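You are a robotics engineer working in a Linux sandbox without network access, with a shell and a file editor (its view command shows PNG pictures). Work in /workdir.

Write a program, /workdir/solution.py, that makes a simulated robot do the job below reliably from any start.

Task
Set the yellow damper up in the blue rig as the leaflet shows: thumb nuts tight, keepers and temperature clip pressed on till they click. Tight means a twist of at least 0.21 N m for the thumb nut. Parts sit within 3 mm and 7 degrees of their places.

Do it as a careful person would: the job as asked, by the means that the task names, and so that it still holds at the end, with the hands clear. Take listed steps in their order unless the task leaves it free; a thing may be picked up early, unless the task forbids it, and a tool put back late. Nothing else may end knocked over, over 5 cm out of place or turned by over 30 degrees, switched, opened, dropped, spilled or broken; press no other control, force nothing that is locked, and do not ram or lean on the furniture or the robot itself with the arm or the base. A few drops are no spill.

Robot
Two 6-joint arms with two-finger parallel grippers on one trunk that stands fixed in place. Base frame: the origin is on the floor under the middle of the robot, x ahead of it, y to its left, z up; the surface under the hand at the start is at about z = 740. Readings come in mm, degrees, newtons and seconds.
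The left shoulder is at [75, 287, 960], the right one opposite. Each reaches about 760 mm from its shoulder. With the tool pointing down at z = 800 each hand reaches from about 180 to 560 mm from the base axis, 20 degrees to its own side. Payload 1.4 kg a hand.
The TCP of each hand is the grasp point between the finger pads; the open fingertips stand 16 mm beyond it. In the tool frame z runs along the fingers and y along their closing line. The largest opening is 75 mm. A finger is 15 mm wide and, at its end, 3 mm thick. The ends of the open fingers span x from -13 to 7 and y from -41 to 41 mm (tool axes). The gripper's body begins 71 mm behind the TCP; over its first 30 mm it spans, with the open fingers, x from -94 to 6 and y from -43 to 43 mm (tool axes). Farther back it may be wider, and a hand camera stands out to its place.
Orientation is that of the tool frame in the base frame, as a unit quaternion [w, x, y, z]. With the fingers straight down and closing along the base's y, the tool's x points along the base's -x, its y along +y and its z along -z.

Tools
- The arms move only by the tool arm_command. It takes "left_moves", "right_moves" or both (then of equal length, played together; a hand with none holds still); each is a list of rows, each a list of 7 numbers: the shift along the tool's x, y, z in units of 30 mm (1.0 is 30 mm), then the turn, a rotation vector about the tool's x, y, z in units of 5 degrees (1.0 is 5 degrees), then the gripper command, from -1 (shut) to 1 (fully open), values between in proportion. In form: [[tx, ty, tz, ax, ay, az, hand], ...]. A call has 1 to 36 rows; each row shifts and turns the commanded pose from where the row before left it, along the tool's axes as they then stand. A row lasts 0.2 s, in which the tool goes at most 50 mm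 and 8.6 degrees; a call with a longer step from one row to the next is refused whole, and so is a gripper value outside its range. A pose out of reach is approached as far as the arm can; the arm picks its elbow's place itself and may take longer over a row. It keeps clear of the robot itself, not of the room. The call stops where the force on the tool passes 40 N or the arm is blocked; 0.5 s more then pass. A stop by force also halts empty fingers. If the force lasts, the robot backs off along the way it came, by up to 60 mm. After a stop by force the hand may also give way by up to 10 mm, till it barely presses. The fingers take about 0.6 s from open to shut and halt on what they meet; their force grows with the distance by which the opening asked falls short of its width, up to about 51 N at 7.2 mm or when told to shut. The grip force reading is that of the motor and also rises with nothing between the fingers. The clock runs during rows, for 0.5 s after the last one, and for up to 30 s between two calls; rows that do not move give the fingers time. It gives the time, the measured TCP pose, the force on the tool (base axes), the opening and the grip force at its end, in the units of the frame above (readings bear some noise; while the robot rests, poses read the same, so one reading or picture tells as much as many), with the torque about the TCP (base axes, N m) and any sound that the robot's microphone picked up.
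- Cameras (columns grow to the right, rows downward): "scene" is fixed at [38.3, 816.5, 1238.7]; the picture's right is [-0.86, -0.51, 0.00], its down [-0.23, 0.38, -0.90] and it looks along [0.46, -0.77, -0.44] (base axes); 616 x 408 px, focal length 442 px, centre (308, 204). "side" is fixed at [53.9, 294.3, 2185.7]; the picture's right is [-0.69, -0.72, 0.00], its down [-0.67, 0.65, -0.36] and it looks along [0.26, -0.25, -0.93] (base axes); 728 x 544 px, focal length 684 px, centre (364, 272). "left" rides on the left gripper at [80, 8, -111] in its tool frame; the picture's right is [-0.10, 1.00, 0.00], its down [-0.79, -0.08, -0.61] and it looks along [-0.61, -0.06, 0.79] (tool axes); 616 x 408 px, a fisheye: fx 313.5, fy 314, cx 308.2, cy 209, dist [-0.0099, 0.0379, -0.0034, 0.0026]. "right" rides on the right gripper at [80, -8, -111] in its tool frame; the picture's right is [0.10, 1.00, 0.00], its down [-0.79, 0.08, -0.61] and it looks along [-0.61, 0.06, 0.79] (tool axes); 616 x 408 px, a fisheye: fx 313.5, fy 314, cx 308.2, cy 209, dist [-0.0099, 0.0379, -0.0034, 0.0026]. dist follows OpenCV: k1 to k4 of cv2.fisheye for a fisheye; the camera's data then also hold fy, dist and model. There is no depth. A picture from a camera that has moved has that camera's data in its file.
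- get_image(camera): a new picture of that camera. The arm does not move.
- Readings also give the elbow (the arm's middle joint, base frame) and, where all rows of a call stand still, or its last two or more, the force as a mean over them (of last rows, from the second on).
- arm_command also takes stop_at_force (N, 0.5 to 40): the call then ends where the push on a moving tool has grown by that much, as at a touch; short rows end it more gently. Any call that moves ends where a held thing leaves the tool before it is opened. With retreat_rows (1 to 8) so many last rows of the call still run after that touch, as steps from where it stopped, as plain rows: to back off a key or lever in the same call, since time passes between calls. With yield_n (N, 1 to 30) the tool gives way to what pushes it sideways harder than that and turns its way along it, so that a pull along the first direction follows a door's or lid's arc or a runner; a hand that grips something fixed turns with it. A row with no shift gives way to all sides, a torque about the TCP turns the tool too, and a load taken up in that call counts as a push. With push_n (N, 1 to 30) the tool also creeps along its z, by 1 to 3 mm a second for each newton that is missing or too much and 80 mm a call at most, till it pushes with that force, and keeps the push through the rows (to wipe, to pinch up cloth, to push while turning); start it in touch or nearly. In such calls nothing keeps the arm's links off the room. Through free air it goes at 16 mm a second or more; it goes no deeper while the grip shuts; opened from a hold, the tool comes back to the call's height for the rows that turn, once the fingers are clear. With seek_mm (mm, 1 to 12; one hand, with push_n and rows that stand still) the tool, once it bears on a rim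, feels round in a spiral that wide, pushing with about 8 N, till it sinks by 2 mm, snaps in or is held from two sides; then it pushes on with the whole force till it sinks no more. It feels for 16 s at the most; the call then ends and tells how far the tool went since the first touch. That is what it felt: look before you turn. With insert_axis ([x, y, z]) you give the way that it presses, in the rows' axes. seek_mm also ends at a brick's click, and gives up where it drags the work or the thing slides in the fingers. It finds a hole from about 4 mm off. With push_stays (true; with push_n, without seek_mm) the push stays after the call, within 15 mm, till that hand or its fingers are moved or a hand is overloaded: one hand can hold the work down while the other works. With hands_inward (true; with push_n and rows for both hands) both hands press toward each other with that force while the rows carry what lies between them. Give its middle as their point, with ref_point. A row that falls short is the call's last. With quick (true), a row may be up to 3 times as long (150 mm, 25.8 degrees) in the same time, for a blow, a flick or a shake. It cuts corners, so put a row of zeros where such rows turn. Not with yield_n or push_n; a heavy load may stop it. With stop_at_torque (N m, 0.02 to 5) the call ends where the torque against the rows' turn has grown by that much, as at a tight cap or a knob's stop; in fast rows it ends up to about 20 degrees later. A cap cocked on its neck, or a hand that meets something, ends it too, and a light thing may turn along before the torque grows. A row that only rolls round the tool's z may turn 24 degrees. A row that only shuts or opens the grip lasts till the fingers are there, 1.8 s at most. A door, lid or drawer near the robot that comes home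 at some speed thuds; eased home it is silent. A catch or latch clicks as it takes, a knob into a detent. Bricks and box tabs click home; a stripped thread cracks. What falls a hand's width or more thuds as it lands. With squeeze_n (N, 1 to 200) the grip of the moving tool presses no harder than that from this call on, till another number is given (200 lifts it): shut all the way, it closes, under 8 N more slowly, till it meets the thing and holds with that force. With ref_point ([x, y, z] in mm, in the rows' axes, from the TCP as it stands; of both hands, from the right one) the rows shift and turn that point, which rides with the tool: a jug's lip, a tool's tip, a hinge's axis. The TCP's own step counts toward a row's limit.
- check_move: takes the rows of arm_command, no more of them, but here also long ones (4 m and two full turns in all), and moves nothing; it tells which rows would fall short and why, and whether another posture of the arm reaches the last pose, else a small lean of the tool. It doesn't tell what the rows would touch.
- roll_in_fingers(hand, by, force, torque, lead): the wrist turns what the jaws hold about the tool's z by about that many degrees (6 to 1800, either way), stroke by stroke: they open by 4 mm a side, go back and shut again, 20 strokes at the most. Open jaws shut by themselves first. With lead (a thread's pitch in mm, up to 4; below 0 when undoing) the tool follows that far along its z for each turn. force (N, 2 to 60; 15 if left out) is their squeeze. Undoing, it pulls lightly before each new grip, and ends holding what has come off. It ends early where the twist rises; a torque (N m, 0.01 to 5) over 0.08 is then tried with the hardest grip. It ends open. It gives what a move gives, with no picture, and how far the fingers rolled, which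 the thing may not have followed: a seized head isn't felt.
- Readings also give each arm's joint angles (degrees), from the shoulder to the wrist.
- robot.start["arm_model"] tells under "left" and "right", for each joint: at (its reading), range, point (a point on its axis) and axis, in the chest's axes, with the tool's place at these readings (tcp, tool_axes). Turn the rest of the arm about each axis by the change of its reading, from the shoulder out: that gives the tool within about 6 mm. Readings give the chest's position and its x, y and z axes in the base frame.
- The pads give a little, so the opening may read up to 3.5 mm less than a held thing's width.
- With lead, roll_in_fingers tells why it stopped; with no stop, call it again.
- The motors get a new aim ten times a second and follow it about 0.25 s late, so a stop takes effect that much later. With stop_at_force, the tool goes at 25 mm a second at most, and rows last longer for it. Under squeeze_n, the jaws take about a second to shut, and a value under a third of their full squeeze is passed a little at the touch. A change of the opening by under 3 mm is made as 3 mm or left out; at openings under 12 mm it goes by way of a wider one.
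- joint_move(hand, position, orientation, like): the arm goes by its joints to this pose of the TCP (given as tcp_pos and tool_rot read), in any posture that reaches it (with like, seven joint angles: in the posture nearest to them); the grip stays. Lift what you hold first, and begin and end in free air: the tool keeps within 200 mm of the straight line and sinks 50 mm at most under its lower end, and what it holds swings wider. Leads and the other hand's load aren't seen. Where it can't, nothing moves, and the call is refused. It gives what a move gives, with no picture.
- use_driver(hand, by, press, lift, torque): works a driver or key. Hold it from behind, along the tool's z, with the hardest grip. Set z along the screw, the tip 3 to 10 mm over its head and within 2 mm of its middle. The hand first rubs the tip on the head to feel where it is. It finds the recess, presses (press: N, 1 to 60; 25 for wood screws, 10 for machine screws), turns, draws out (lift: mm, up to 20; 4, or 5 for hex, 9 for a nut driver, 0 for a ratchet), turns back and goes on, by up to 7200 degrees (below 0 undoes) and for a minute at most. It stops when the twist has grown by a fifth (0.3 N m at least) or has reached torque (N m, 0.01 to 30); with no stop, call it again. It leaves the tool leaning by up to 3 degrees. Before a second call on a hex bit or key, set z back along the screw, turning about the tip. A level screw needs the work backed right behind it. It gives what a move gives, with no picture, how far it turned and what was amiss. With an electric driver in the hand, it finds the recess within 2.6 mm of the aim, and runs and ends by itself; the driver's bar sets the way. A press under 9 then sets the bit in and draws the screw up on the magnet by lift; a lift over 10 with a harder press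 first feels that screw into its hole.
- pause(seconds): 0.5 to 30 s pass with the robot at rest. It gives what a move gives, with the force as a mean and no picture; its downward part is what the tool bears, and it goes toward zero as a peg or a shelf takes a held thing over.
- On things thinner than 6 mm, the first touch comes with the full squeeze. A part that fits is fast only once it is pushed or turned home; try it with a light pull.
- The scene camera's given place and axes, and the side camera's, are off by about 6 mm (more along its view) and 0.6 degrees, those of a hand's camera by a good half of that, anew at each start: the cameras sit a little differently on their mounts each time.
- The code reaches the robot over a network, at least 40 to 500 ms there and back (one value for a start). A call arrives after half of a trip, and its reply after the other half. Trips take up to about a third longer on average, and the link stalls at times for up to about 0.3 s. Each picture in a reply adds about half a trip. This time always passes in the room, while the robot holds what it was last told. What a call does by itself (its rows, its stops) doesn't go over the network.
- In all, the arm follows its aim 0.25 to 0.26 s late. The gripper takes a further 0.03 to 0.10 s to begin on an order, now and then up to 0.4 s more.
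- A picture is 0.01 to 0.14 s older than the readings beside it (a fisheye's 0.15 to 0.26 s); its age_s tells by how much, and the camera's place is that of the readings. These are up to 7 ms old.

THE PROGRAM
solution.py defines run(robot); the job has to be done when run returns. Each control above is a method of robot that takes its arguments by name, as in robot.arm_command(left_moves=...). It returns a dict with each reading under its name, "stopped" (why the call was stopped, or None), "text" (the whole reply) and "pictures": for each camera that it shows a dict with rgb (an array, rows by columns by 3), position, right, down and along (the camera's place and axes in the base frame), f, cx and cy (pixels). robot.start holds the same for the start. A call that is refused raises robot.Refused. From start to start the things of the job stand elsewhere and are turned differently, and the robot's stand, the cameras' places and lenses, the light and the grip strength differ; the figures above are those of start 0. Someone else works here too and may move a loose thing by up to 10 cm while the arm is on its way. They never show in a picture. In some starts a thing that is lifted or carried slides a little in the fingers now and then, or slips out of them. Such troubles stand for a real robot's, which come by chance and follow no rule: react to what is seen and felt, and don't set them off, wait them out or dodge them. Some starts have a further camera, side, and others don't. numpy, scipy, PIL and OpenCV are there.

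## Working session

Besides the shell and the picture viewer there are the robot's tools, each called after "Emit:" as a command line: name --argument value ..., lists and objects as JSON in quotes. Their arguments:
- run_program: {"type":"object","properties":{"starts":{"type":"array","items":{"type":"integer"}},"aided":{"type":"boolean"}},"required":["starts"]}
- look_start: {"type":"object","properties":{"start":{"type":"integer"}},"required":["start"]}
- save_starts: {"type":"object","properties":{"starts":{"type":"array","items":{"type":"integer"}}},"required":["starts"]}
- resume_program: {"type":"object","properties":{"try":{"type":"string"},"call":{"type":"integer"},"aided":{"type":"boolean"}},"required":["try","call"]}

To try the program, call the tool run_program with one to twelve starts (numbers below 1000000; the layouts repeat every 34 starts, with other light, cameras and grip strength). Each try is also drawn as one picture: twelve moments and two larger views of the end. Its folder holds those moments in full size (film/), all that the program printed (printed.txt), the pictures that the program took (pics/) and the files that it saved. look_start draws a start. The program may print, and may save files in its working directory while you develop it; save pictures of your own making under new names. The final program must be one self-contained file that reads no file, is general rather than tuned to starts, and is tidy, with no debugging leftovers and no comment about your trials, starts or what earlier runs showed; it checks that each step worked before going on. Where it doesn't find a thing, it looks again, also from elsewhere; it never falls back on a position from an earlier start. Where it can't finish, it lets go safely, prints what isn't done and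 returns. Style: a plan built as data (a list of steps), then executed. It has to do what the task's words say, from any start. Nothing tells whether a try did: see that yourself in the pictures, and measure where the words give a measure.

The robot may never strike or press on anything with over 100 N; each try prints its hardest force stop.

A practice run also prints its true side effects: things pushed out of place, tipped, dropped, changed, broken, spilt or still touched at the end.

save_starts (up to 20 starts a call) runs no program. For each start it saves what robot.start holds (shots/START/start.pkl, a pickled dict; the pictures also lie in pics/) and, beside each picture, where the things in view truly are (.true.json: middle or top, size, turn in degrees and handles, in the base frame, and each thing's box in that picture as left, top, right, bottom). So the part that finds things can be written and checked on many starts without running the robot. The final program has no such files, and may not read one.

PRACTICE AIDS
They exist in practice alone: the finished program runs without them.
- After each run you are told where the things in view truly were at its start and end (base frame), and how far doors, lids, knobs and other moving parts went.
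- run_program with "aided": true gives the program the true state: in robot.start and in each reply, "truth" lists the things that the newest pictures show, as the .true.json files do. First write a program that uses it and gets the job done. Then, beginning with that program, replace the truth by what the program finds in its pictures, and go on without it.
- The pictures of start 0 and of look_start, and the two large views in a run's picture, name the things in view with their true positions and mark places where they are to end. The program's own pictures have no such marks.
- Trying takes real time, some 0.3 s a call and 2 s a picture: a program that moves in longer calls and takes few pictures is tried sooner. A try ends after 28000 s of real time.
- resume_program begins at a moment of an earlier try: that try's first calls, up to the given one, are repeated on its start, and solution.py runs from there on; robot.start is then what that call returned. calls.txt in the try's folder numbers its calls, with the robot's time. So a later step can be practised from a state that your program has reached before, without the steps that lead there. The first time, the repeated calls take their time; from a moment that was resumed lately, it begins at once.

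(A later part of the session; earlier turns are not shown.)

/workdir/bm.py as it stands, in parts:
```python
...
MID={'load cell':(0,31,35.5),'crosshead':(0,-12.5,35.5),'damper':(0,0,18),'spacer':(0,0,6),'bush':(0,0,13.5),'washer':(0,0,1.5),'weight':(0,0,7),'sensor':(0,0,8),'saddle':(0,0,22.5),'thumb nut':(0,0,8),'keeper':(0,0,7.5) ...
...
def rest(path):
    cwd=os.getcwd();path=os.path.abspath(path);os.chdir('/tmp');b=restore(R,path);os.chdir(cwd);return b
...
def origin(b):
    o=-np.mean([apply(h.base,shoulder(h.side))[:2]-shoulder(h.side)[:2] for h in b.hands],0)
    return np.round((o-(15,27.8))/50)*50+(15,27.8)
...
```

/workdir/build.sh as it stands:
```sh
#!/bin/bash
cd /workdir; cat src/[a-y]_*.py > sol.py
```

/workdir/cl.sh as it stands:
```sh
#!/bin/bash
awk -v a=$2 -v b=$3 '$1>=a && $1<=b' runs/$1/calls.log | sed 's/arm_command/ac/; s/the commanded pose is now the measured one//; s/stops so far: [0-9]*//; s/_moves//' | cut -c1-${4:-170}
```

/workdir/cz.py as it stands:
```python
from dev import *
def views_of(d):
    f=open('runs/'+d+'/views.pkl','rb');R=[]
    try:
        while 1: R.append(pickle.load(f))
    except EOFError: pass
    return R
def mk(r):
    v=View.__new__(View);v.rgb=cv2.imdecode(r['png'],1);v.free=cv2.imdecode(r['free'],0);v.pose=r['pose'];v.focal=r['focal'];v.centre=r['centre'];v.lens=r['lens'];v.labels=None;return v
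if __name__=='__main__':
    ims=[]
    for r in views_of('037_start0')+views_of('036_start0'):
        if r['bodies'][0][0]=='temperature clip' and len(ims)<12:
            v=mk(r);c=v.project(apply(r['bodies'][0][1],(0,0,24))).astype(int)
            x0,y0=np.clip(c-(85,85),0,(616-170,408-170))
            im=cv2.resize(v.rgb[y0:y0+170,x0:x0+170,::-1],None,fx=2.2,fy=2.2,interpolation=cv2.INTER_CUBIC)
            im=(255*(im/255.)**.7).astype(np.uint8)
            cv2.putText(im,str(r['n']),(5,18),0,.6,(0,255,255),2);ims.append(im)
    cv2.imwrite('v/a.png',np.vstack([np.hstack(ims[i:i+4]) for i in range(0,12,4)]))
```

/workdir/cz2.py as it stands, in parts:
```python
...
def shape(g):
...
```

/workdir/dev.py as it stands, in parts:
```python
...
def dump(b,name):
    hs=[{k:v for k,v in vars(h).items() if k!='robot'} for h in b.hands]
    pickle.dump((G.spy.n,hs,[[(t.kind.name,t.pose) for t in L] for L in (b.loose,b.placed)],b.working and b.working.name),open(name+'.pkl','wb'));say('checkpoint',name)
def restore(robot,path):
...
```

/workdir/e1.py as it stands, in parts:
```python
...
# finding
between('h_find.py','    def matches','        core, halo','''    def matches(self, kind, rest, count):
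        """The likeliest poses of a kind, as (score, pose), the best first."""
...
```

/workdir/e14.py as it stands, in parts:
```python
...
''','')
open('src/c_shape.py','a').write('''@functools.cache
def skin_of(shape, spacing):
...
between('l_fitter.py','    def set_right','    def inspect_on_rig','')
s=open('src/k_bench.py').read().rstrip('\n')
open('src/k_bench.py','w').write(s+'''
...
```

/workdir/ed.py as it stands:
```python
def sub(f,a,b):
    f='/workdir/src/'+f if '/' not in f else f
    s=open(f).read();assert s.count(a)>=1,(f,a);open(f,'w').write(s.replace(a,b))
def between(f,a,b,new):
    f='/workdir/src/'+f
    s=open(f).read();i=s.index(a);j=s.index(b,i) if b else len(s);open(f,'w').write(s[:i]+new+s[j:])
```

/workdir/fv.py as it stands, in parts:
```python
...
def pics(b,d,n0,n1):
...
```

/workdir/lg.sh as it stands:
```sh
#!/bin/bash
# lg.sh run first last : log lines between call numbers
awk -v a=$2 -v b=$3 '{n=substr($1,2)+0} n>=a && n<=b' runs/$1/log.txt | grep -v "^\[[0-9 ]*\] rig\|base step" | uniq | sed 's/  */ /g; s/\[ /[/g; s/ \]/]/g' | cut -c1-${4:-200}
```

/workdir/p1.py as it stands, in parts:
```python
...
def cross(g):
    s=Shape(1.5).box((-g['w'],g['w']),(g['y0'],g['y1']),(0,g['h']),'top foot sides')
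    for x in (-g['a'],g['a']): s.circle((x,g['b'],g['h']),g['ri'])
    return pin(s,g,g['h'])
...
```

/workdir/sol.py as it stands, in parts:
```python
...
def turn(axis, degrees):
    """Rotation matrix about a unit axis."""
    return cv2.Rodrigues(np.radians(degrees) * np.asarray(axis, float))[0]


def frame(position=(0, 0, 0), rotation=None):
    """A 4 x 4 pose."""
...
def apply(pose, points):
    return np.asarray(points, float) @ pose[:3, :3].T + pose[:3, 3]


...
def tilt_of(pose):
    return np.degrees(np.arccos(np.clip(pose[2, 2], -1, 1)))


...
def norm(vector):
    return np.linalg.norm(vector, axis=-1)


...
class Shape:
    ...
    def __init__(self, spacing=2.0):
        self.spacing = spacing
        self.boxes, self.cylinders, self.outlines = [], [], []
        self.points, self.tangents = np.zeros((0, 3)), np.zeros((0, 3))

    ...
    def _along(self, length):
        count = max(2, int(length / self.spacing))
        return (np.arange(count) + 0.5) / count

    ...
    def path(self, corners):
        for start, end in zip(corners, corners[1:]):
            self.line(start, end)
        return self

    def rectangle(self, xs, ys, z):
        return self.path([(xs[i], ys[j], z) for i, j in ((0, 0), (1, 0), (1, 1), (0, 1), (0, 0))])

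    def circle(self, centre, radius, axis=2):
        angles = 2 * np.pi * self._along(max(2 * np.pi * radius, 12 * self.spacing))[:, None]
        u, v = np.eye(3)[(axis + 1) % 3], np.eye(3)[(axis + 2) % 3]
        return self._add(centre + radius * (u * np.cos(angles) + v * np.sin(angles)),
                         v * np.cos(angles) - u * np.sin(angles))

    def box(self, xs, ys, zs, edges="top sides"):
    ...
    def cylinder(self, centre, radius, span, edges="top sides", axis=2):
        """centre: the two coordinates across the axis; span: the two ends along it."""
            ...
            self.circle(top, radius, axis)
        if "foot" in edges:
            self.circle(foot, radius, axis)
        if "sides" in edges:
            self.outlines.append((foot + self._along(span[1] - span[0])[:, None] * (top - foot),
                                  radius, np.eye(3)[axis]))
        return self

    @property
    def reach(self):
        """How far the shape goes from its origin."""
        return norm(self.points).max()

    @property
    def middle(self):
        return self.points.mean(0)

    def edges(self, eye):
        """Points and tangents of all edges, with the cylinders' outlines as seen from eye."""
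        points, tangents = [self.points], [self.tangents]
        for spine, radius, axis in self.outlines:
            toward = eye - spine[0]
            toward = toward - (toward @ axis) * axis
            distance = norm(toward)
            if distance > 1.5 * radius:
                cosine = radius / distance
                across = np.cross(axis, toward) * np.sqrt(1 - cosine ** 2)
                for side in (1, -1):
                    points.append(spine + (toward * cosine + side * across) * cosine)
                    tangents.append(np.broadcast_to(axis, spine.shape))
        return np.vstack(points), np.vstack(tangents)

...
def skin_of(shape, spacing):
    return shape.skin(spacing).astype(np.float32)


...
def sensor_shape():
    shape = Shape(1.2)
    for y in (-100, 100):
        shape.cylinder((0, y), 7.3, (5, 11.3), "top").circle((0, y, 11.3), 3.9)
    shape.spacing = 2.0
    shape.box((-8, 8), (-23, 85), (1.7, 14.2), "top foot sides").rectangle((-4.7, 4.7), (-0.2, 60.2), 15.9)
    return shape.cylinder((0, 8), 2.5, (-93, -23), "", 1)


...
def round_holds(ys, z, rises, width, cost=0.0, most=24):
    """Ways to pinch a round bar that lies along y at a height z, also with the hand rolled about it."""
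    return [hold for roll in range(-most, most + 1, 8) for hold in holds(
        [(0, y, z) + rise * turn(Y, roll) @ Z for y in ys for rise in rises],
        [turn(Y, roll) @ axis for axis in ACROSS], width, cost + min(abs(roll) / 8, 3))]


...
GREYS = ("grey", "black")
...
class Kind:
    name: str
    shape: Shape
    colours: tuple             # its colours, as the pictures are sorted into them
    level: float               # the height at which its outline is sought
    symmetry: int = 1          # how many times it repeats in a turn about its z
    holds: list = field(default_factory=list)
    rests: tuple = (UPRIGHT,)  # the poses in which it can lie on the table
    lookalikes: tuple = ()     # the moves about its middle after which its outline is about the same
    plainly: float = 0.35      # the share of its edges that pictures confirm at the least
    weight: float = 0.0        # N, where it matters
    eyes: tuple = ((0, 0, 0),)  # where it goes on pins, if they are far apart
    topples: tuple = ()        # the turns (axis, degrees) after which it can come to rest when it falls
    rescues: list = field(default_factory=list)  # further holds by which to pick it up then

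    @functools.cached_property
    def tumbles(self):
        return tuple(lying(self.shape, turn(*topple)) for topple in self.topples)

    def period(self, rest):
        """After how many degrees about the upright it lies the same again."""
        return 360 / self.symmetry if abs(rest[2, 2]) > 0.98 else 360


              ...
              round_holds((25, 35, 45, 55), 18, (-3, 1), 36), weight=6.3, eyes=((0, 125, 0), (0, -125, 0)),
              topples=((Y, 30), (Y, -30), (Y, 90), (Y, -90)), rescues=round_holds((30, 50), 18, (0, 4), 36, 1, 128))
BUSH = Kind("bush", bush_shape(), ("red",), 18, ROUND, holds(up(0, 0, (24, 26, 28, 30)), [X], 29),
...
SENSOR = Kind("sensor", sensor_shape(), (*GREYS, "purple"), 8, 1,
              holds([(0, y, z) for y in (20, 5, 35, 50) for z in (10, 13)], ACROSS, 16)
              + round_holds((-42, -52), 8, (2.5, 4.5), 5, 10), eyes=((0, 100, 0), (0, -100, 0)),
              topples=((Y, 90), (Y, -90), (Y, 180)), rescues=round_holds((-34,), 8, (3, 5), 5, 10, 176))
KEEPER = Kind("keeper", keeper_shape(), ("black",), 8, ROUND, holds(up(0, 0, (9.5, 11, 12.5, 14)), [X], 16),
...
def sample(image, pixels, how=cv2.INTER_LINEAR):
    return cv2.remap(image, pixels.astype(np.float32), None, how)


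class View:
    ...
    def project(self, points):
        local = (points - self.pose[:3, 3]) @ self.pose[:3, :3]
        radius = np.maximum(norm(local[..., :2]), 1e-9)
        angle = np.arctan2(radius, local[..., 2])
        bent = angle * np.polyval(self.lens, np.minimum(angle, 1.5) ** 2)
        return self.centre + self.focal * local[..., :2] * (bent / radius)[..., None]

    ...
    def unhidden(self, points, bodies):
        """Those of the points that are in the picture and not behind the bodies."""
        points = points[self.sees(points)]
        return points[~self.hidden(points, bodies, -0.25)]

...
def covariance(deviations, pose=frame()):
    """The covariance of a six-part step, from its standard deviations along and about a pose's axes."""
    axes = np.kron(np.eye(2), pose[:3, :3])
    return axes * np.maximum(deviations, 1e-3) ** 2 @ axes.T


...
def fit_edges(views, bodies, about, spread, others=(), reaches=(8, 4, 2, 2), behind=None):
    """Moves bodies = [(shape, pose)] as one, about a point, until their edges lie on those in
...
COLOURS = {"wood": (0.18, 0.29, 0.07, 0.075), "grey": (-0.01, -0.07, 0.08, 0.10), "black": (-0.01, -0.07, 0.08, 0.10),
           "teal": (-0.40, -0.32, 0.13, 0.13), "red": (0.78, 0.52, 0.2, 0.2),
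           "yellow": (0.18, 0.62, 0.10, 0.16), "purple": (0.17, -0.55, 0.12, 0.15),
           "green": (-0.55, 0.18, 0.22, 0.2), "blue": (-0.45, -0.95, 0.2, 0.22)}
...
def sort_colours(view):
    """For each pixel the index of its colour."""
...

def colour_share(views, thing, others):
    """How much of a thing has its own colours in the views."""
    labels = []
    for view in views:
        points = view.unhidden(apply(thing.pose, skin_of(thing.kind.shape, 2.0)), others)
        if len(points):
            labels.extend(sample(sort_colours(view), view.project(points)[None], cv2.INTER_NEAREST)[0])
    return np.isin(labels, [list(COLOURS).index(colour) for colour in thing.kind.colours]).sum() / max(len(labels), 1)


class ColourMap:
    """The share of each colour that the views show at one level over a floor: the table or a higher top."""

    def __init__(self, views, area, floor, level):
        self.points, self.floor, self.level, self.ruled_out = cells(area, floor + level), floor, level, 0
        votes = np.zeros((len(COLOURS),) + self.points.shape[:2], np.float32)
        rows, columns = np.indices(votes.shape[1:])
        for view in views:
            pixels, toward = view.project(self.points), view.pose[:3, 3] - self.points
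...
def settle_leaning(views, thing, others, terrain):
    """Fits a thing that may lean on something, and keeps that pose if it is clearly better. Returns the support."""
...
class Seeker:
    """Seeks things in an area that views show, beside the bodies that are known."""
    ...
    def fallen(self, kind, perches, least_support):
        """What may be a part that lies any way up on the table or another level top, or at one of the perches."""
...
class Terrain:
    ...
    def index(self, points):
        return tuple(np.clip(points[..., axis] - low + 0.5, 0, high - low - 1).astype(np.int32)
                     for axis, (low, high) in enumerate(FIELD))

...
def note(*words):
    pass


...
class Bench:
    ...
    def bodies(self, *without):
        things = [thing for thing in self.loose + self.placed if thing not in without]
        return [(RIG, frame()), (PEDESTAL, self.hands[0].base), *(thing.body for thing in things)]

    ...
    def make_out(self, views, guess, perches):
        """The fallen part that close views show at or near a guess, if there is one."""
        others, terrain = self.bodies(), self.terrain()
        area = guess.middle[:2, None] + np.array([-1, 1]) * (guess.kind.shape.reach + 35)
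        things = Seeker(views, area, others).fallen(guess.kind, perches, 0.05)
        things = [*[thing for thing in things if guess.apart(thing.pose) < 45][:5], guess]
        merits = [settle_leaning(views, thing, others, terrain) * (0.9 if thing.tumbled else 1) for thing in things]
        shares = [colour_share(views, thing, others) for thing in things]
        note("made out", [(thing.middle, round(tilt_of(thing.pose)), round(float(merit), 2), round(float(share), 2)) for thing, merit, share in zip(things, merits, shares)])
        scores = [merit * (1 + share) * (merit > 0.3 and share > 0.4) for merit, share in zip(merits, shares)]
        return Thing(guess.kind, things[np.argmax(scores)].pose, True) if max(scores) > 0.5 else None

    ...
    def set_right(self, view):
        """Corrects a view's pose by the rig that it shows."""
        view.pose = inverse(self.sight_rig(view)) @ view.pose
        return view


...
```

View /workdir/v/a.png

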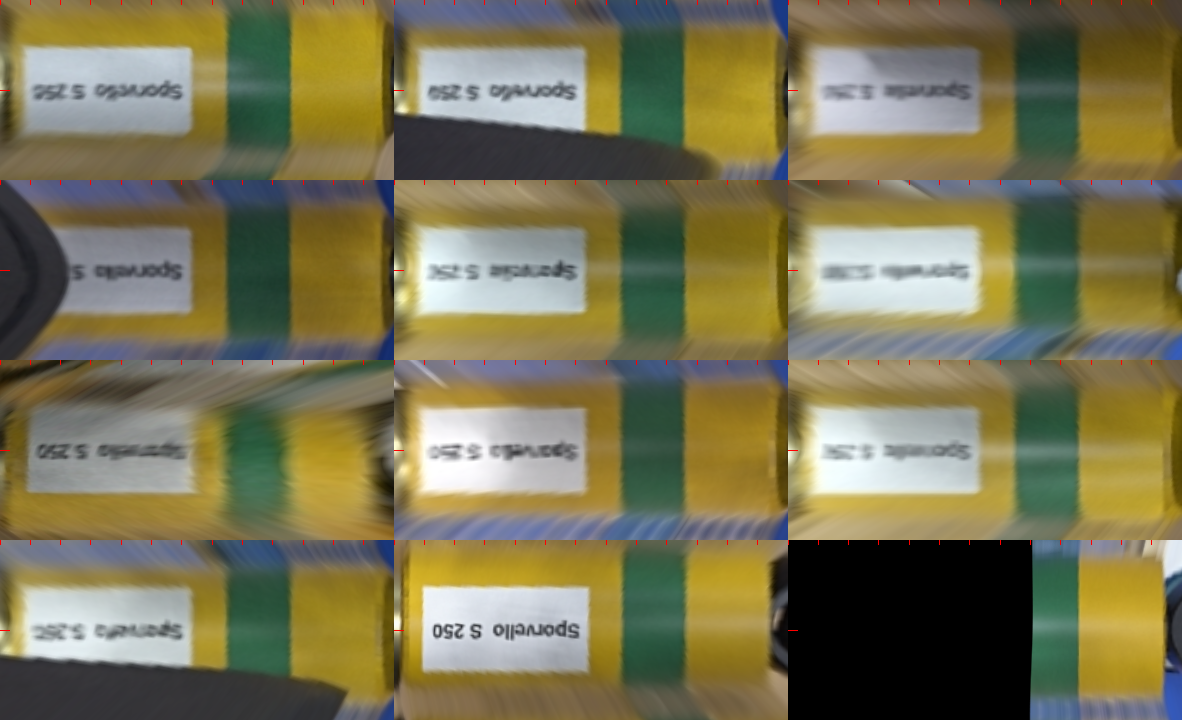

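```bash
cd /workdir && cat > e22.py <<'E'
from ed import *
sub('src/c_shape.py','self.boxes, self.cylinders, self.outlines = [], [], []','self.boxes, self.cylinders, self.outlines, self.ridges = [], [], [], []')
sub('src/c_shape.py','''    @property
    def reach(self):''','''    def bar(self, width, ys, bevel):
        """A square bar with bevelled edges that lies along y. Of its long edges only the two outermost show."""
        half, flat_half = width / 2, width / 2 - bevel
        for x, z, inset in ((half, flat_half, bevel), (flat_half, half, bevel), (flat_half, flat_half, 0)):
            self.box((-x, x), (ys[0] + inset, ys[1] - inset), (half - z, half + z), "")
        corners = np.array([(x, 0, z) for x, z in ((1, 1), (1, -1), (-1, -1), (-1, 1), (1, 1))])
        for y in ys:
            self.path(list(flat_half * corners + (0, y, half)))
        spine = np.outer(ys[0] + self._along(ys[1] - ys[0]) * (ys[1] - ys[0]), Y) + half * Z
        self.ridges.append((spine, np.vstack([corners * (half, 0, flat_half), corners * (flat_half, 0, half)])))
        return self

    @property
    def reach(self):''')
sub('src/c_shape.py','''        return np.vstack(points), np.vstack(tangents)''','''        for spine, corners in self.ridges:
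            toward = (eye - spine[0]) * (1, 0, 1)
            angles = np.arctan2(corners @ np.cross(Y, toward), (toward - corners) @ toward)
            points += [spine + corners[angles.argmin()], spine + corners[angles.argmax()]]
            tangents += [np.broadcast_to(Y, spine.shape)] * 2
        return np.vstack(points), np.vstack(tangents)''')
sub('src/c_shape.py',"with the cylinders' outlines as seen from eye","with the outlines of cylinders and bars as seen from eye")
sub('src/d_parts.py','''        shape.cylinder((0, y), 7.3, (5, 11.3), "top").circle((0, y, 11.3), 3.9)
    shape.spacing = 2.0
    shape.box((-8, 8), (-23, 85), (1.7, 14.2), "top foot sides").rectangle((-4.7, 4.7), (-0.2, 60.2), 15.9)
''','''        shape.cylinder((0, y), 7.3, (4.7, 11.3), "top foot").circle((0, y, 11.3), 3.9).circle((0, y, 4.7), 3.9)
    shape.spacing = 2.0
    shape.bar(16, (-23, 85), 1.75).rectangle((-4.7, 4.7), (-0.2, 60.2), 15.9)
''')
E
cp sol.py sol_050.py; python e22.py && ./build.sh && cat > t_sn.py <<'E'
from bm import *
from cz import views_of,mk
import sol_050
old=sol_050.SENSOR.shape;new=SENSOR.shape
print(old.middle,new.middle,old.reach,new.reach)
out={}
for d in sorted(glob.glob('runs/049_*')+glob.glob('runs/046_*')):
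    for r in views_of(d[5:]):
        if r['tag'] in('pick look','held','after') and r['bodies'][0][0]=='sensor':
            v=mk(r);p=r['bodies'][0][1]
            if tilt_of(p)>20: continue
            sp=covariance((0.8,0.8,0.6,0,0,.5)) if r['tag']=='pick look' else covariance((0.8,0.8,0.8,.5,.5,.5))
            f=[fit_edges([v],[(s,p)],p[:3,3],sp,(),(6,3,2)) for s in (old,new)]
            out.setdefault(r['tag'],[]).append(np.r_[f[0].support,f[1].support,f[0].count,f[1].count,(f[1].step-f[0].step)[:3]@p[:3,:3],(f[1].step-f[0].step)[3:]@p[:3,:3]])
for k,a in out.items():
    a=np.array(a);print(k,len(a));print(' mean',a.mean(0));print(' sd',a.std(0));print(' min',a.min(0));print(' max',a.max(0))
E
python t_sn.py
```

```text
[-0.   22.96  9.99] [-0.   10.14  9.54] 107.89337329048527 107.89337329048527
pick look 34
 mean [  0.6    0.59 304.62 249.68  -0.02   0.05  -0.09  -0.     0.    -0.  ]
 sd [ 0.22  0.22 39.02 33.16  0.04  0.32  0.09  0.    0.    0.02]
 min [  0.01   0.01 186.   163.    -0.13  -0.08  -0.46  -0.    -0.    -0.06]
 max [  0.8    0.77 385.   353.     0.06   1.85   0.     0.     0.     0.04]
held 62
 mean [  0.56   0.57 174.71 147.13  -0.04   0.08  -0.14  -0.1    0.01   0.01]
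 sd [ 0.08  0.09 19.81 23.67  0.05  0.27  0.09  0.1   0.08  0.04]
 min [  0.35   0.31 138.   121.    -0.28  -0.12  -0.54  -0.39  -0.11  -0.08]
 max [  0.7    0.73 242.   255.     0.09   1.42   0.     0.07   0.28   0.15]
after 50
 mean [  0.59   0.61 266.4  246.68   0.14  -0.01  -0.03  -0.04   0.14  -0.04]
 sd [  0.13   0.12 100.17  85.38   0.31   0.1    0.13   0.08   0.2    0.11]
 min [ 0.05  0.07 67.   78.   -0.67 -0.32 -0.37 -0.24 -0.05 -0.52]
 max [  0.72   0.75 390.   364.     0.9    0.24   0.29   0.08   0.7    0.14]
```

```bash
cd /workdir && cat > e23.py <<'E'
from ed import *
sub('src/d_parts.py','''    rescues: list = field(default_factory=list)  # further holds by which to pick it up then
''','''    rescues: list = field(default_factory=list)  # further holds by which to pick it up then
    label: tuple = ()          # points of the white label that tells a bar's top from its underside
''')
sub('src/d_parts.py','''rescues=round_holds((30, 50), 18, (0, 4), 36, 1, 128))''','''rescues=round_holds((30, 50), 18, (0, 4), 36, 1, 128),
              label=tuple((0, y, 18) + 18 * turn(Y, roll) @ Z for y in range(-6, 39, 4) for roll in (0, -15, 15, -30, 30)))''')
sub('src/d_parts.py','''rescues=round_holds((-34,), 8, (3, 5), 5, 10, 176))''','''rescues=round_holds((-34,), 8, (3, 5), 5, 10, 176),
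              label=tuple((x, y, 16) for x in (-2.5, 0, 2.5) for y in range(6, 55, 4)))''')
between('src/h_find.py','def colour_share(','class ColourMap','''def has_colours(views, points, colours, bodies):
    """For each time that a view shows one of the points: whether it has one of the colours."""
    labels = []
    for view in views:
        shown = view.unhidden(points, bodies)
        if len(shown):
            labels.extend(sample(sort_colours(view), view.project(shown)[None], cv2.INTER_NEAREST)[0])
    return np.isin(labels, [list(COLOURS).index(colour) for colour in colours])


def colour_share(views, thing, others):
    """How much of a thing has its own colours in the views."""
    own = has_colours(views, apply(thing.pose, skin_of(thing.kind.shape, 2.0)), thing.kind.colours, others)
    return own.sum() / max(len(own), 1)


def roll_by_label(views, thing, others):
    """Of the two poses of a bar that are half a roll apart, takes the one that has the label where it is seen."""
    label = np.array(thing.kind.label)
    poses = thing.pose, thing.pose @ frame(label[:, 2].max() * Z, turn(Y, 180))
    votes = [np.sum(has_colours(views, apply(pose, label), GREYS, [thing.body, *others]) - 0.5) for pose in poses]
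    note("label", votes)
    thing.pose = poses[np.argmax(votes)]


''')
sub('src/k_bench.py','''        merits = [settle_leaning(views, thing, others, terrain) * (0.9 if thing.tumbled else 1) for thing in things]
''','''        merits = [settle_leaning(views, thing, others, terrain) for thing in things]
        for thing in things if guess.kind.label else ():
            roll_by_label(views, thing, others)
        merits = [merit * (0.9 if thing.tumbled else 1) for merit, thing in zip(merits, things)]
''')
E
cat ed.py; python e23.py && ./build.sh && grep -n "def roll_by_label" -B3 -A12 sol.py | head -40; cat > t_f5.py <<'E'
from fv import *
import re,ast
def pr(*a):
    if a[0]=='made out' and len(sys.argv)>2: print('    ',[(m.round(),t,a_,b_) for m,t,a_,b_ in a[1]])
sol.note=pr
kind=KINDS[sys.argv[1].replace('_',' ').split(':')[0]];only=sys.argv[1].split(':')[1:] 
for d in sorted(glob.glob('runs/050_*')):
    d=d[5:];cp='c0';seen=[]
    if only and d[-3:] not in only: continue
    for l in open('runs/%s/log.txt'%d):
        m=re.match(r'\[(\d+) \d+\] (.*)',l)
        if not m: continue
        n,t=int(m[1]),m[2]
        if t.startswith('checkpoint'): cp=t.split()[1]
        if t.startswith('closer'): n0=n-14
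        if t.startswith('again '+kind.name):
            tr_=re.findall(r'\(\[([-\d., ]+)\], ([-\d.]+), (\d+), \[',t);got=re.findall(r'\]\), (\d+)\)',t)
            if not tr_ or not got: continue
            P=np.array(eval(tr_[0][0]));tilt=int(tr_[0][2])
            if any(norm(P-q)<3 and tilt==tt for q,tt in seen): continue
            seen.append((P,tilt))
            b=rest('runs/%s/%s.pkl'%(d,cp));P=P-np.r_[origin(b),740];b.loose=[x for x in b.loose if x.kind is not kind]
            V=pics(b,d,n-14,n)[-3:]
            if len(V)<3: continue
            V=[b.set_right(v) for v in V];area=P[:2,None]+(-150,150)
            g=Seeker(V,area,b.bodies()).fallen(kind,[],0.1)
            if not g: print(d,n,'no guess');continue
            x=b.make_out(V,g[0],[])
            print(d,n,'true',tilt,'old',got[-1],'new',x and (round(tilt_of(x.pose)),(apply(x.pose,MID[kind.name])-P).round(1)),flush=True)
E
(python t_f5.py sensor > /tmp/s.txt 2>&1 &) ; timeout 560 python t_f5.py damper; cat /tmp/s.txt
```

```text
def sub(f,a,b):
    f='/workdir/src/'+f if '/' not in f else f
    s=open(f).read();assert s.count(a)>=1,(f,a);open(f,'w').write(s.replace(a,b))
def between(f,a,b,new):
    f='/workdir/src/'+f
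    s=open(f).read();i=s.index(a);j=s.index(b,i) if b else len(s);open(f,'w').write(s[:i]+new+s[j:])
050_start152 345 true 30 old 30 new (30, array([ 0.6, -0.1,  0. ]))
050_start153 401 true 0 old 0 new (0, array([-0.4, -0.4, -0.1]))
050_start153 444 true 90 old 90 new (90, array([-0.2, -0.3, -0. ]))
050_start153 499 true 30 old 29 new (28, array([-0.3, -0.9, -0.4]))
050_start153 552 true 30 old 29 new (29, array([ 0.5,  0.1, -0.3]))
050_start154 594 true 0 old 1 new (1, array([-0.4, -1. ,  0.1]))
050_start156 352 true 90 old 90 new (90, array([ 0.3, -0.1,  0. ]))
050_start156 408 true 90 old 90 new (90, array([ 0.4,  0.2, -0.4]))
050_start156 456 true 30 old 30 new (29, array([ 0.7,  0.7, -0.7]))
050_start156 499 true 30 old 30 new (30, array([-0.1,  0.6, -0.8]))
050_start156 618 true 90 old 90 new (90, array([ 0.2, -0.2, -0. ]))
050_start157 380 true 0 old 2 new (2, array([-0.2, -0.6, -0.2]))
050_start152 613 true 0 old 0 new (1, array([0. , 0.4, 1.4]))
050_start152 670 true 0 old 0 new (1, array([ 0.1, -0.8,  0.7]))
050_start152 727 true 179 old 0 new (180, array([ 0. , -0.2, -1. ]))
050_start153 708 true 90 old 179 new (89, array([ 0. , -0.3,  0.4]))
050_start153 753 true 180 old 0 new (180, array([ 0.5, -0. ,  0. ]))
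050_start153 809 true 90 old 86 new (89, array([ 0.2, -0. , -0.3]))
050_start153 863 true 90 old 87 new (89, array([-0.4,  0.4,  0.4]))
050_start153 924 true 180 old 0 new (180, array([ 0.4, -0.8, -0. ]))
050_start154 698 true 90 old 179 new (92, array([-0.2,  0.2,  0. ]))
050_start154 737 true 90 old 178 new (89, array([-0.1, -0.6,  0.2]))
050_start154 782 true 90 old 90 new (91, array([-0.4, -0.3,  0.8]))
050_start154 874 true 180 old 0 new (180, array([-0.1,  0.1,  0. ]))
050_start154 931 true 90 old 180 new (88, array([-0.2,  0.1, -0. ]))
050_start154 976 true 90 old 179 new (90, array([-0.1, -0.5,  0. ]))
050_start154 1027 true 90 old 178 new (90, array([-0. , -0.4,  0. ]))
050_start154 1064 true 90 old 179 new (90, array([-0.4, -0.3, -0. ]))
050_start155 348 true 180 old 180 new (180, array([-0.2,  0.5, -0. ]))
050_start155 1434 true 180 old 178 new (180, array([-0.2,  0.6, -0. ]))
050_start155 1514 true 180 old 180 new (180, array([ 0.,  1., -0.]))
050_start155 1550 true 180 old 178 new (180, array([ 0.5,  0.5, -0. ]))
050_start155 1623 true 180 old 178 new (180, array([ 0.3,  0.4, -0. ]))Traceback (most recent call last):
  File "/workdir/e23.py", line 10, in <module>
    between('src/h_find.py','def colour_share(','class ColourMap','''def has_colours(views, points, colours, bodies):
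    ~~~~~~~^^^^^^^^^^^^^^^^^^^^^^^^^^^^^^^^^^^^^^^^^^^^^^^^^^^^^^^^^^^^^^^^^^^^^^^^^^^^^^^^^^^^^^^^^^^^^^^^^^^^^^^^^^
        """For each time that a view shows one of the points: whether it has one of the colours."""
        ^^^^^^^^^^^^^^^^^^^^^^^^^^^^^^^^^^^^^^^^^^^^^^^^^^^^^^^^^^^^^^^^^^^^^^^^^^^^^^^^^^^^^^^^^^^
    ...<22 lines>...
    
    
    ''')
    ^^^^
  File "/workdir/ed.py", line 6, in between
    s=open(f).read();i=s.index(a);j=s.index(b,i) if b else len(s);open(f,'w').write(s[:i]+new+s[j:])
      ~~~~^^^
FileNotFoundError: [Errno 2] No such file or directory: '/workdir/src/src/h_find.py'
```

```bash
cd /workdir && pkill -f t_f5.py; python - <<'E'
s=open('e23.py').read()
i=s.index("between('src/h_find.py'")
open('e23b.py','w').write('from ed import *\n'+s[i:].replace("between('src/h_find.py'","between('h_find.py'"))
E
python e23b.py && ./build.sh && (python t_f5.py damper:160:161:162:165:157:158 > /tmp/d.txt 2>&1 &) ; cd /workdir; for x in "154 737 750" "154 782 791" "154 931 945" "154 976 995" "165 655 671" "156 1000 1200"; do set -- $x; echo "== $x"; ./lg.sh 050_start$1 $2 $3 | cut -c1-170 | grep -vE "candidate|rig step|made out|closer" | head -14; done; grep -n "in the hand's way" -B22 -A5 src/f_hand.py
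```

```text
== 154 737 750
[737 1550] again sensor [(array([-214.56, 87.04, 6.31]), 178)] [([301.0, 188.0, 748.0], 89.0, 90, [740.0, 756.0])]
[737 1550] == sensor on its studs left 207.44 5 False 0.00 pitch -0.10 at [2.35 -34. 3.59] [-214.45 110.03 16.25]
[741 1577] pick look step [0.9 -0.07 -0.28 0. 0. 0.03] sup 0.57 n 121 0.00
[750 1592] SETBACK stopped in row 1 (left hand): the held thing left the tool; the commanded pose is now the measured one
== 154 782 791
[782 1640] again sensor [(array([-220.73, 84.99, 8.]), 90)] [([292.0, 186.0, 748.0], 91.0, 90, [740.0, 756.0])]
[782 1640] == sensor on its studs left 128.11 5 False 0.00 pitch 4.75 at [4.76 -34. 9.55] [-231.03 107.81 8.]
[786 1668] pick look step [-0.33 0.08 0.12 0. 0. -0.07] sup 0.35 n 219 0.00
[791 1676] SETBACK something is in the hand's way
== 154 931 945
[931 1946] again sensor [(array([-153.41, 6.9 , 5.82]), 180)] [([365.0, 62.0, 748.0], -82.0, 90, [740.0, 756.0])]
[931 1946] == sensor on its studs left 206.13 5 False 0.00 pitch 4.87 at [1.71 -34. 3.3] [-150.15 -15.8 15.88]
[935 1972] pick look step [0.98 0.03 0.17 -0. -0. -0.12] sup 0.67 n 125 0.00
[945 1990] SETBACK something is in the hand's way
== 154 976 995
[976 2041] again sensor [(array([-146.3 , 6.4 , 6.01]), 179)] [([372.0, 62.0, 748.0], -82.0, 90, [740.0, 756.0])]
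[976 2041] == sensor on its studs left 210.76 5 False 0.00 pitch 4.68 at [1.71 -34. 3.3] [-143.17 -16.35 16.]
[980 2067] pick look step [0.59 -0.03 0.12 -0. 0. -0.05] sup 0.69 n 116 0.00
[994 2090] shut 0.00 5 [5.08 -3.01 5.54 1.34 0.13 1.07]
[995 2091] SETBACK stopped in row 1 (left hand): the force on the tool passed its limit at 40 N (the readings are from after the stop); the commanded pose is now the meas
== 165 655 671
[655 1613] again sensor [(array([-117.66, -61.31, 8.]), 90)] [([343.0, -11.0, 748.0], 96.0, 90, [740.0, 756.0])]
[655 1613] == sensor on its studs right 145.16 5 False 0.00 pitch 4.97 at [2.98 -34. 7.69] [-130.11 -39.58 8.]
[662 1663] pick look step [1.16 0.07 0.04 -0. -0. -0.02] sup 0.43 n 210 0.00
[671 1681] SETBACK something is in the hand's way
== 156 1000 1200
[1009 2038] missing ['damper']
[1009 2038] again sensor [(array([-138.33, 66.86, 9.99]), 0)] []
[1009 2038] == sensor on its studs left 7.18 16 True 0.00 pitch 10.00 at [0. 5. 13.] [-132.72 44.59 0.]
[1013 2049] pick look step [0.4 -0.78 0.21 0. -0. 0.06] sup 0.71 n 319 0.00
[1018 2057] shut 15.20 16 [0.74 0.61 -0.33 0.08 0.2 -0.09]
[1022 2060] SETBACK forced drop
[1034 2081] after step [-1.51 0.43 -0.16 -0.09 -0.04 0.58] sup 0.12 n 389 [0.12, 0.12, 0.12, 0.12, 0.13, 0.08, 0.1]
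[1034 2081] there 0.12 0.67 0.16
[1063 2130] again sensor [(array([-87.87, 14.38, 22.]), 90)] []
[1063 2130] == sensor on its studs left 108.58 5 False 0.00 pitch 4.14 at [4.15 -34. 10.8] [-79.07 -9.06 22.]
[1067 2164] pick look step [-0.4 -0.14 0.14 -0. 0. 0.14] sup 0.43 n 180 0.15
[1076 2179] SETBACK something is in the hand's way
[1087 2196] after step [-0.78 1.45 -0.33 -0.06 -0.08 0.01] sup 0.21 n 337 [0.21, 0.21, 0.21, 0.16, 0.15, 0.16, 0.14]
[1087 2196] there 0.21 0.72 0.29
145-        angles = np.linspace(first, last, int(abs(last - first) / stride) + 2)[1:]
146-        path = self.joints_for(np.array([nudged(tool, np.r_[np.zeros(5), angle], centre) for angle in angles]))
147-        return self.follow(path, hold, **options)
148-
149-    def set_grip(self, opening, hold=0, **options):
150-        self.opening = opening
151-        return self.command([self.aim], hold, **options)
152-
153-    def finest_step(self, miss, slopes):
154-        """The change of the joints that is likeliest to undo a miss."""
155-        chosen = slopes * SUBSETS[:, None]
156-        steps = np.linalg.solve(np.swapaxes(chosen, 1, 2) @ chosen + np.eye(6), (miss @ chosen)[..., None])[..., 0]
157-        jerks = np.where(steps * self.drag > 0, *JERK) * SUBSETS
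158-        step = steps[np.argmin(norm(miss - steps @ slopes.T) ** 2 + jerks ** 2 @ (slopes ** 2).sum(0) / 2)]
159-        return np.where(np.abs(step) > 0.02, step, 0)
160-
161-    def home_in(self, pose, point, tolerance, tries=10):
162-        """Creeps till a point of the tool is where it is at pose. tolerance: along and about the three axes."""
163-        weights, band, stuck = 1 / np.array(tolerance), 2 * (self.friction(self.joints) + PLAY), np.zeros(6)
164-        start, wander = self.aim - self.joints, max(9 - self.joints[2] / 5, 0)  # a straight elbow wanders
165-        for _ in range(tries):
166-            if np.any(np.abs(self.aim - self.joints - start) > band + 3.5 + wander):
167:                raise Setback("something is in the hand's way")
168-            miss = weights * difference(pose @ frame(point), self.pose @ frame(point))
169-            if np.abs(miss).max() < 1:
170-                return
171-            step = self.finest_step(miss, weights[:, None] * jacobian(self.side, self.joints, point))
172-            way, before = np.sign(step), self.links
```

```bash
cd /workdir && grep -hE "\] shut [-0-9.]+ 5 \[" runs/0[45]*/log.txt | cut -c1-90 | head -40; cat mvs.py; ./cl.sh 050_start154 935 945 | cut -c1-200; cat /tmp/d.txt
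```

```text
[294 544] shut 3.60 5 [ 1.01 -0.3   1.8   0.98 -0.55  0.03]
[835 1976] shut 3.50 5 [-1.16  0.23 -1.   -0.11  0.29  0.1 ]
[1587 3525] shut 3.70 5 [ 1.19 -0.26 -0.23  0.05 -0.31  0.13]
[1070 2312] shut 0.00 5 [-2.85 -0.64  4.27  0.92  1.91  0.71]
[285 545] shut 3.60 5 [-1.77  0.32 -1.42 -1.2   0.43 -0.03]
[738 1898] shut 3.60 5 [ 0.93  0.23  0.49  0.15 -0.73  0.08]
[763 1813] shut 3.50 5 [-0.33 -0.32 -0.9  -0.03  0.22  0.11]
[880 2091] shut 3.50 5 [1.44 0.32 2.37 0.02 0.34 0.38]
[938 2242] shut 3.50 5 [-0.26  0.51  1.32  0.47 -0.2  -0.17]
[835 1771] shut 3.70 5 [-1.04 -0.74 -1.27 -0.12  0.32 -0.31]
[994 2090] shut 0.00 5 [ 5.08 -3.01  5.54  1.34  0.13  1.07]
[312 594] shut 3.60 5 [ 0.34  0.05  0.5   0.24 -0.1   0.51]
[1673 3596] shut 3.60 5 [ 2.06  0.71  0.25 -0.08  0.03 -0.  ]
[1281 2595] shut 3.60 5 [ 0.54 -1.16 -0.95 -0.05 -0.04  0.06]
[1331 2697] shut 3.60 5 [-0.19 -0.59  0.59 -0.08  0.3   0.04]
[614 1374] shut 3.60 5 [ 0.82  0.06 -0.34 -0.38 -0.11  0.06]
[581 1139] shut 0.00 5 [ 1.54 -3.22  0.92 -0.48 -0.14 -0.07]
[638 1262] shut 0.00 5 [-4.42  1.95  4.11  0.05  1.44 -0.06]
[818 1670] shut 3.20 5 [ 1.72 -1.23  1.57  0.16 -0.53 -0.34]
[735 1682] shut 3.80 5 [ 1.34 -1.01 -0.4   0.06 -0.13 -0.01]
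[757 1920] shut 3.80 5 [ 0.39  1.01 -1.55  0.6  -0.22 -0.04]
[892 2363] shut 7.80 5 [ 1.03 -0.53  1.16 -0.41  0.95  0.33]
[974 2580] shut 3.70 5 [-0.26 -0.16 -0.23 -0.16  0.05  0.05]
[1029 2705] shut 0.00 5 [ 2.32 -0.33  3.74 -1.28  0.31  0.48]
from fv import *
d,c,n0,n1=sys.argv[1],*map(int,sys.argv[2:5]);b=rest('runs/%s/c%d.pkl'%(d,c))
for m in moves(d):
    if n0<=m['n']<=n1:
        h=next(h for h in b.hands if h.name==m['hand']);P=h.pose_at(m['q1'])
        print(m['n'],h.name[0],m['q1'].round(1),(m['aims'][-1]-m['q1']).round(1),apply(P,FINGER_END).round(1),'F',m['F'].round().astype(int),'w',m['w'],len(m['aims']),(m['stop'] or '')[20:60])
936 ac 1974.5 left [358.7, 22.2, 784.7] F[-2.0, 2.0, 1.0] T[-0.01, 0.07, 0.02] w14.9 {'left': 5} 
937 ac 1976.2 left [359.0, 22.1, 784.2] F[-1.5, 2.1, 0.4] T[0.01, 0.03, 0.04] w14.9 {'left': 5} 
938 ac 1977.8 left [358.8, 23.0, 784.4] F[-2.4, 2.3, 1.0] T[-0.04, -0.01, -0.02] w14.9 {'left': 5} 
939 ac 1979.7 left [361.1, 22.5, 777.0] F[-4.9, 0.9, 8.3] T[0.06, 0.1, 0.05] w14.9 {'left': 6} 
940 ac 1981.3 left [362.4, 21.9, 776.5] F[-5.7, 1.6, 14.6] T[0.08, 0.16, 0.04] w14.9 {'left': 5} 
941 ac 1982.9 left [366.3, 21.3, 775.5] F[-7.1, 2.3, 18.9] T[0.09, 0.17, -0.01] w14.9 {'left': 5} 
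942 ac 1984.6 left [366.1, 21.2, 775.0] F[-8.3, 2.7, 22.1] T[0.1, 0.18, 0.04] w14.9 {'left': 5} 
943 ac 1986.2 left [365.9, 21.0, 774.3] F[-8.1, 1.8, 25.7] T[0.1, 0.23, 0.03] w14.6 {'left': 5} 
944 ac 1987.8 left [365.7, 20.8, 773.8] F[-7.5, 0.6, 27.3] T[0.16, 0.23, 0.0] w14.6 {'left': 5} 
945 ac 1989.5 left [364.9, 21.5, 770.8] F[-7.3, 1.3, 29.2] T[0.16, 0.24, 0.01] w14.6 {'left': 5} 
```

```bash
cd /workdir && sed -n 1,144p src/f_hand.py; sed -n 172,227p src/f_hand.py; sed -n 240,280p src/i_plan.py
```

```text
# ---------------------------------------------------------------- one hand

STIFFNESS = np.radians([80, 80, 80, 10, 10, 10])         # N m for a degree by which a joint trails its command
FRICTION = np.array([0.38, 0.5, 0.5, 0.7, 0.74, 0.64])   # how far each joint trails when it bears nothing
RUBBING = np.array([0, 0.08, 0.08, 0, 0, 0])             # and how much farther for each N m
PLAY = np.array([0.16, 0.07, 0.04, 0.07, 0.08, 0.07])    # how far each link trails its motor
JERK = np.array([[0.05, 0.2, 0.35, 0.12, 0.08, 0.08],    # how far each joint may miss a step onward
                 [0.08, 0.3, 0.45, 0.22, 0.12, 0.12]])   # and a step back
SUBSETS = np.array(list(itertools.product((0, 1), repeat=6)))[1:]
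SHOULDER = np.eye(6)[1]
MOST_ROWS = 36
MOST_LEAD = 9.0  # a joint that trails its command by more for long counts as blocked


class Setback(Exception):
    """A move didn't come off; the step may be tried again."""


class Hand:
    """An arm with its gripper and camera. Poses are true ones, as far as they are calibrated;
    joint angles are as the motors read them."""

    def __init__(self, robot, name):
        self.robot, self.name, self.side = robot, name, SIDES[name]
        self.base, self.offsets, self.sag = frame(), np.zeros(6), np.zeros(6)
        self.links, self.wood, self.heard = None, None, ""
        self.take_readings(robot.start)
        self.mount = inverse(forward(self.side, self.joints)) @ given_camera_pose(robot.start["pictures"][name])
        self.aim, self.aim_is_known, self.drag = self.joints, False, np.zeros(6)
        self.load, self.touching = np.zeros(6), False
        self.opening = FULL_OPENING

    def take_readings(self, reply):
        joints = np.delete(reply[self.name + "_joint angles"], 2)
        miss = reply[self.name + "_tcp_pos"] - forward(self.side, joints)[:3, 3]
        self.joints = joints + np.linalg.pinv(jacobian(self.side, joints, np.zeros(3))[:3]) @ miss
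        self.links = np.clip(self.joints if self.links is None else self.links, self.joints - PLAY, self.joints + PLAY)
        self.force = np.array(reply[self.name + "_ft_force"], float)
        self.torque = np.array(reply[self.name + "_wrist_torque"], float)
        self.width = reply[self.name + "_grip_width"]
        self.heard += str(reply.get("heard", ""))

    def pose_at(self, links):
        return self.base @ forward(self.side, links + self.offsets + self.sag * gravity_torques(self.side, links))

    def joints_for(self, poses):
        joints = backward(self.side, inverse(self.base) @ poses) - self.offsets
        return joints - self.sag * gravity_torques(self.side, joints)

    def within_reach(self, poses):
        """The poses, drawn toward the shoulder where the elbow would be too straight."""
        inward = (apply(self.base, shoulder(self.side)) - poses[..., :3, 3]) * (1, 1, 0)
        poses = poses.copy()
        for _ in range(50):
            poses[..., :3, 3] += inward / 300 * (self.joints_for(poses)[..., 2:3] < BENT)
        return poses

    @property
    def pose(self):
        return self.pose_at(self.links)

    def friction(self, joints):
        return FRICTION + RUBBING * np.abs(gravity_torques(self.side, joints))

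    def look(self):
        self.take_readings(self.robot.pause(seconds=0.5))
        view = View(self.robot.get_image(camera=self.name)["pictures"][self.name], self.pose @ self.mount)
        view.hand, view.links = self, self.links
        self.hide_fingers(view)
        return view

    def hide_fingers(self, view):
        view.free[4:-4, 4:-4] = 1
        for piece in finger_pieces(self.width):
            view.blank_out(apply(view.pose @ inverse(self.mount), piece), 2)

    def fix_aim(self, anew=False):
        """Gives an absolute command, so that the relative rows start from a known one."""
        if anew or not self.aim_is_known:
            pose = forward(self.side, self.aim)
            x, y, z, w = Rotation.from_matrix(pose[:3, :3]).as_quat()
            with contextlib.suppress(self.robot.Refused):
                reply = self.robot.joint_move(hand=self.name, position=pose[:3, 3].tolist(), orientation=[w, x, y, z],
                                              like=np.insert(self.aim, 2, 0).tolist())
                self.take_readings(reply)
                self.aim_is_known = True
                if reply["stopped"]:
                    self.lose_aim()
                    raise Setback(reply["stopped"])

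    def lose_aim(self):
        self.aim, self.aim_is_known, self.drag = self.joints, False, np.zeros(6)

    def command(self, aims, hold=0, may_stop=False, **options):
        """Plays commanded joint angles, one set a row. Returns why it stopped early, or None."""
        poses = forward(self.side, np.vstack([self.aim, *aims] + [aims[-1]] * hold))
        rows, grip = [], 2 * self.opening / FULL_OPENING - 1
        for start, end in zip(poses, poses[1:]):
            step = difference(inverse(start) @ end, frame())
            count = int(max(norm(step[:3]) / 48, norm(step[3:]) / 8.3)) + 1
            for done in range(count):
                shift = turn(step[3:], -done / count) @ step[:3]
                rows.append(np.r_[shift / count / 30, step[3:] / count / 5, grip].tolist())
        for first in range(0, len(rows), MOST_ROWS):
            reply = self.robot.arm_command(**{self.name + "_moves": rows[first:first + MOST_ROWS]}, **options)
            self.take_readings(reply)
            if reply["stopped"]:
                self.lose_aim()
                if may_stop:
                    return reply["stopped"]
                raise Setback(reply["stopped"])
        self.aim = aims[-1]
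        return None

    def follow(self, path, hold=0, touching=False, lead=0, **options):
        """Moves through joint angles, one set a row, leading each joint by its friction and load.
        touching: the hand may end up bearing on something. lead: what it takes to press on that."""
        if not self.touching:
            self.load = np.clip(self.aim - self.joints - self.drag * self.friction(self.joints), -6, 6)
        self.touching, aims = touching, []
        for previous, joints in zip([self.joints, *path], path):
            self.drag = np.clip(self.drag + 8 * (joints - previous), -1, 1)
            aims.append(joints + self.load + self.drag * self.friction(joints))
        return self.command(np.clip(np.array(aims) + lead, LOWEST + 1, HIGHEST - 1), hold, **options)

    def leads_to_bear(self, path, weight, point):
        """How the leads have to change along a path for a weight (N) that hangs at a point of the tool."""
        leads = weight * leads_to_press(self.side, np.vstack([self.joints, path]) + self.offsets, point)
        return leads[0] - leads[1:]

    def swing(self, joints, hold=0):
        """Goes to joint angles, all joints in step."""
        return self.follow(paced(self.side, [self.joints, joints]), hold)

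    def slide(self, pose, stride=4.0, hold=0, **options):
        """Goes straight to a pose, stride mm a row."""
        start = self.pose
        step = difference(pose, start)
        count = int(max(norm(step[:3]), 2 * norm(step[3:])) / stride) + 1
        path = self.joints_for(np.array([nudged(start, step * done / count) for done in range(count + 1)]))
        return self.follow(path[1:] + self.joints - path[0], hold, **options)

    def wheel(self, tool, centre, first, last, stride=7.5, hold=1, **options):
        """Goes from one angle to another of a tool pose that turns about the upright through a centre."""
            way, before = np.sign(step), self.links
            take_up = band * np.where(way * self.drag > 0, 0.06 * stuck, 0.4 * (1 + np.abs(self.drag)))
            self.drag = np.where(way, way, self.drag)
            self.command(np.linspace(self.aim, self.aim + step + way * take_up, 4)[1:], 2)
            stuck = np.where(way, way * (self.links - before) < np.abs(step) / 4, stuck)

    def dip_line(self, point):
        """How a point of the tool moves for each mm that the shoulder lowers it, and the degrees that takes."""
        slope = self.base[:3, :3] @ jacobian(self.side, self.joints, point)[:3, 1]
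        return slope / -slope[2], 1 / -slope[2]

    def dip(self, point, z):
        """Lowers a point of the tool toward the height z by the shoulder alone, since the elbow moves in
        jerks. It presses with a few newtons on what it meets. Returns the height reached."""
        def height():
            return apply(self.pose, point)[2]

        step = SHOULDER * self.dip_line(point)[1]
        self.follow(self.joints + np.linspace(0, height() - z, 5)[1:, None] * step, 2, touching=True)
        if height() > z + 2:
            self.command([self.aim + min(height() - z, 6) * step], 2)
        return height()

    def push(self, joints, force, point):
        """At these joint angles, presses down for a second with a point of the tool."""
        lead = force * leads_to_press(self.side, joints + self.offsets, point)
        lasting = lead * min(1, MOST_LEAD / np.abs(lead).max())
        self.fix_aim()
        self.touching = True
        self.command(joints + np.array([lasting] * 3 + [lead] * 3 + [lasting, lead / force]), may_stop=True)

    def relax(self, hold=1):
        """Commands the joints to where they are, so that the hand neither bears nor presses."""
        self.fix_aim()
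        self.load, self.drag, self.touching = np.zeros(6), np.zeros(6), True
        self.command(np.linspace(self.aim, self.joints, 3)[1:], hold)


def leads_to_press(side, joints, point):
    """By how much the command has to lead joint angles (..., 6) for each newton that a point presses down with."""
    poses, points, axes = skeleton(side, joints)
    tip = (poses[..., :3, :3] @ point[..., None])[..., 0] + poses[..., :3, 3]
    return -np.cross(axes, tip[..., None, :] - points)[..., 2] / 1000 / STIFFNESS


def paced(side, corners, stride=28.0, twist=5.0):
    """Joint angles along a line of corners, evenly spaced for the tool, slower at both ends."""
    legs = [np.linspace(start, end, 4, endpoint=False) for start, end in zip(corners, corners[1:])]
    path = np.vstack([*legs, corners[-1]])
    poses = forward(side, path)
    steps = np.array([difference(*pair) for pair in zip(poses[1:], poses)])
    rows = np.r_[0, np.cumsum(np.maximum(norm(steps[:, :3]) / stride, norm(steps[:, 3:]) / twist) + 1e-9)]
    pace = np.r_[0.3, 0.7, np.ones(max(int(np.ceil(rows[-1])) - 1, 0)), 0.7, 0.3]
    return np.stack([np.interp(np.cumsum(pace) / pace.sum() * rows[-1], rows, joint) for joint in path.T], -1)



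def approach(thing, transfer):
    """The line along which a hand backs off from a grasp, and how far it has to go to clear the thing."""
    tool = thing.pose @ transfer.grasp
    line = (Z - tool[:3, 2]) / norm(Z - tool[:3, 2])
    fingers = apply(tool, finger_points(transfer.width + 2 * GAP, 0))
    return line, max([14] + [far + 2 for far in range(12, 70, 2) if thing.distance(fingers + far * line).min() < 6])


def route(hand, end, points, terrain):
    """Joint angles that take the hand from where it is to a pose, lifting points (tool frame) over everything."""
    blend = np.r_[np.zeros(4), np.linspace(0, 1, 25), np.ones(4)]
    start, goal = hand.joints_for(hand.pose), hand.joints_for(end)
    poses = hand.pose_at(start + blend[:, None] * (goal - start))
    ramps = np.clip(np.minimum(np.arange(len(blend)), np.arange(len(blend))[::-1]) / 4, 0, 1)
    for _ in range(3):
        poses[:, 0, 3] += ramps * np.maximum(14 - trunk_gap(forward(hand.side, hand.joints_for(poses))), 0)
    rooms = np.minimum(terrain.headroom(carried(poses, points), 22), arm_room(hand, hand.joints_for(poses), terrain))
    lifts = np.maximum(18 - rooms, 0)
    poses[:, 2, 3] += ramps * np.max(lifts - 400 * np.abs(blend - blend[:, None]), 1)
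    path = np.clip(hand.joints_for(hand.within_reach(poses)), LOWEST + 3, HIGHEST - 3)
    return paced(hand.side, [hand.joints, *path[1:-1], goal])


def viewpoints(hand, point, terrain, distance=170.0):
    """Tool poses from which the hand's camera has a point in the clear part of its picture."""
    sight = hand.mount[:3, :3] @ turn(X, 17) @ Z
    tools = np.array([frame(point, pointing(heading(hand.side, apply(inverse(hand.base), point)) + yaw, pitch))
                      for yaw in range(-105, 106, 15) for pitch in range(-30, 51, 10)])
    tools = tools @ frame(-hand.mount[:3, 3] - distance * sight)
    joints = hand.joints_for(tools)
    clear = terrain.headroom(carried(tools, np.vstack([finger_points(FULL_OPENING, 0), HOUSING])), 22) > 12
    clear &= (arm_room(hand, joints, terrain) > 15) & (joints[:, 2] > BENT + 6)
    eyes = (tools @ hand.mount)[:, :3, 3]
    lines = point + np.linspace(0.25, 1, 40)[:, None] * (eyes[:, None] - point)
    clear &= (slack(joints) > 5) & (trunk_gap(forward(hand.side, joints)) > 12)
    return tools[clear & (terrain.headroom(lines, 3) > 0)]
```

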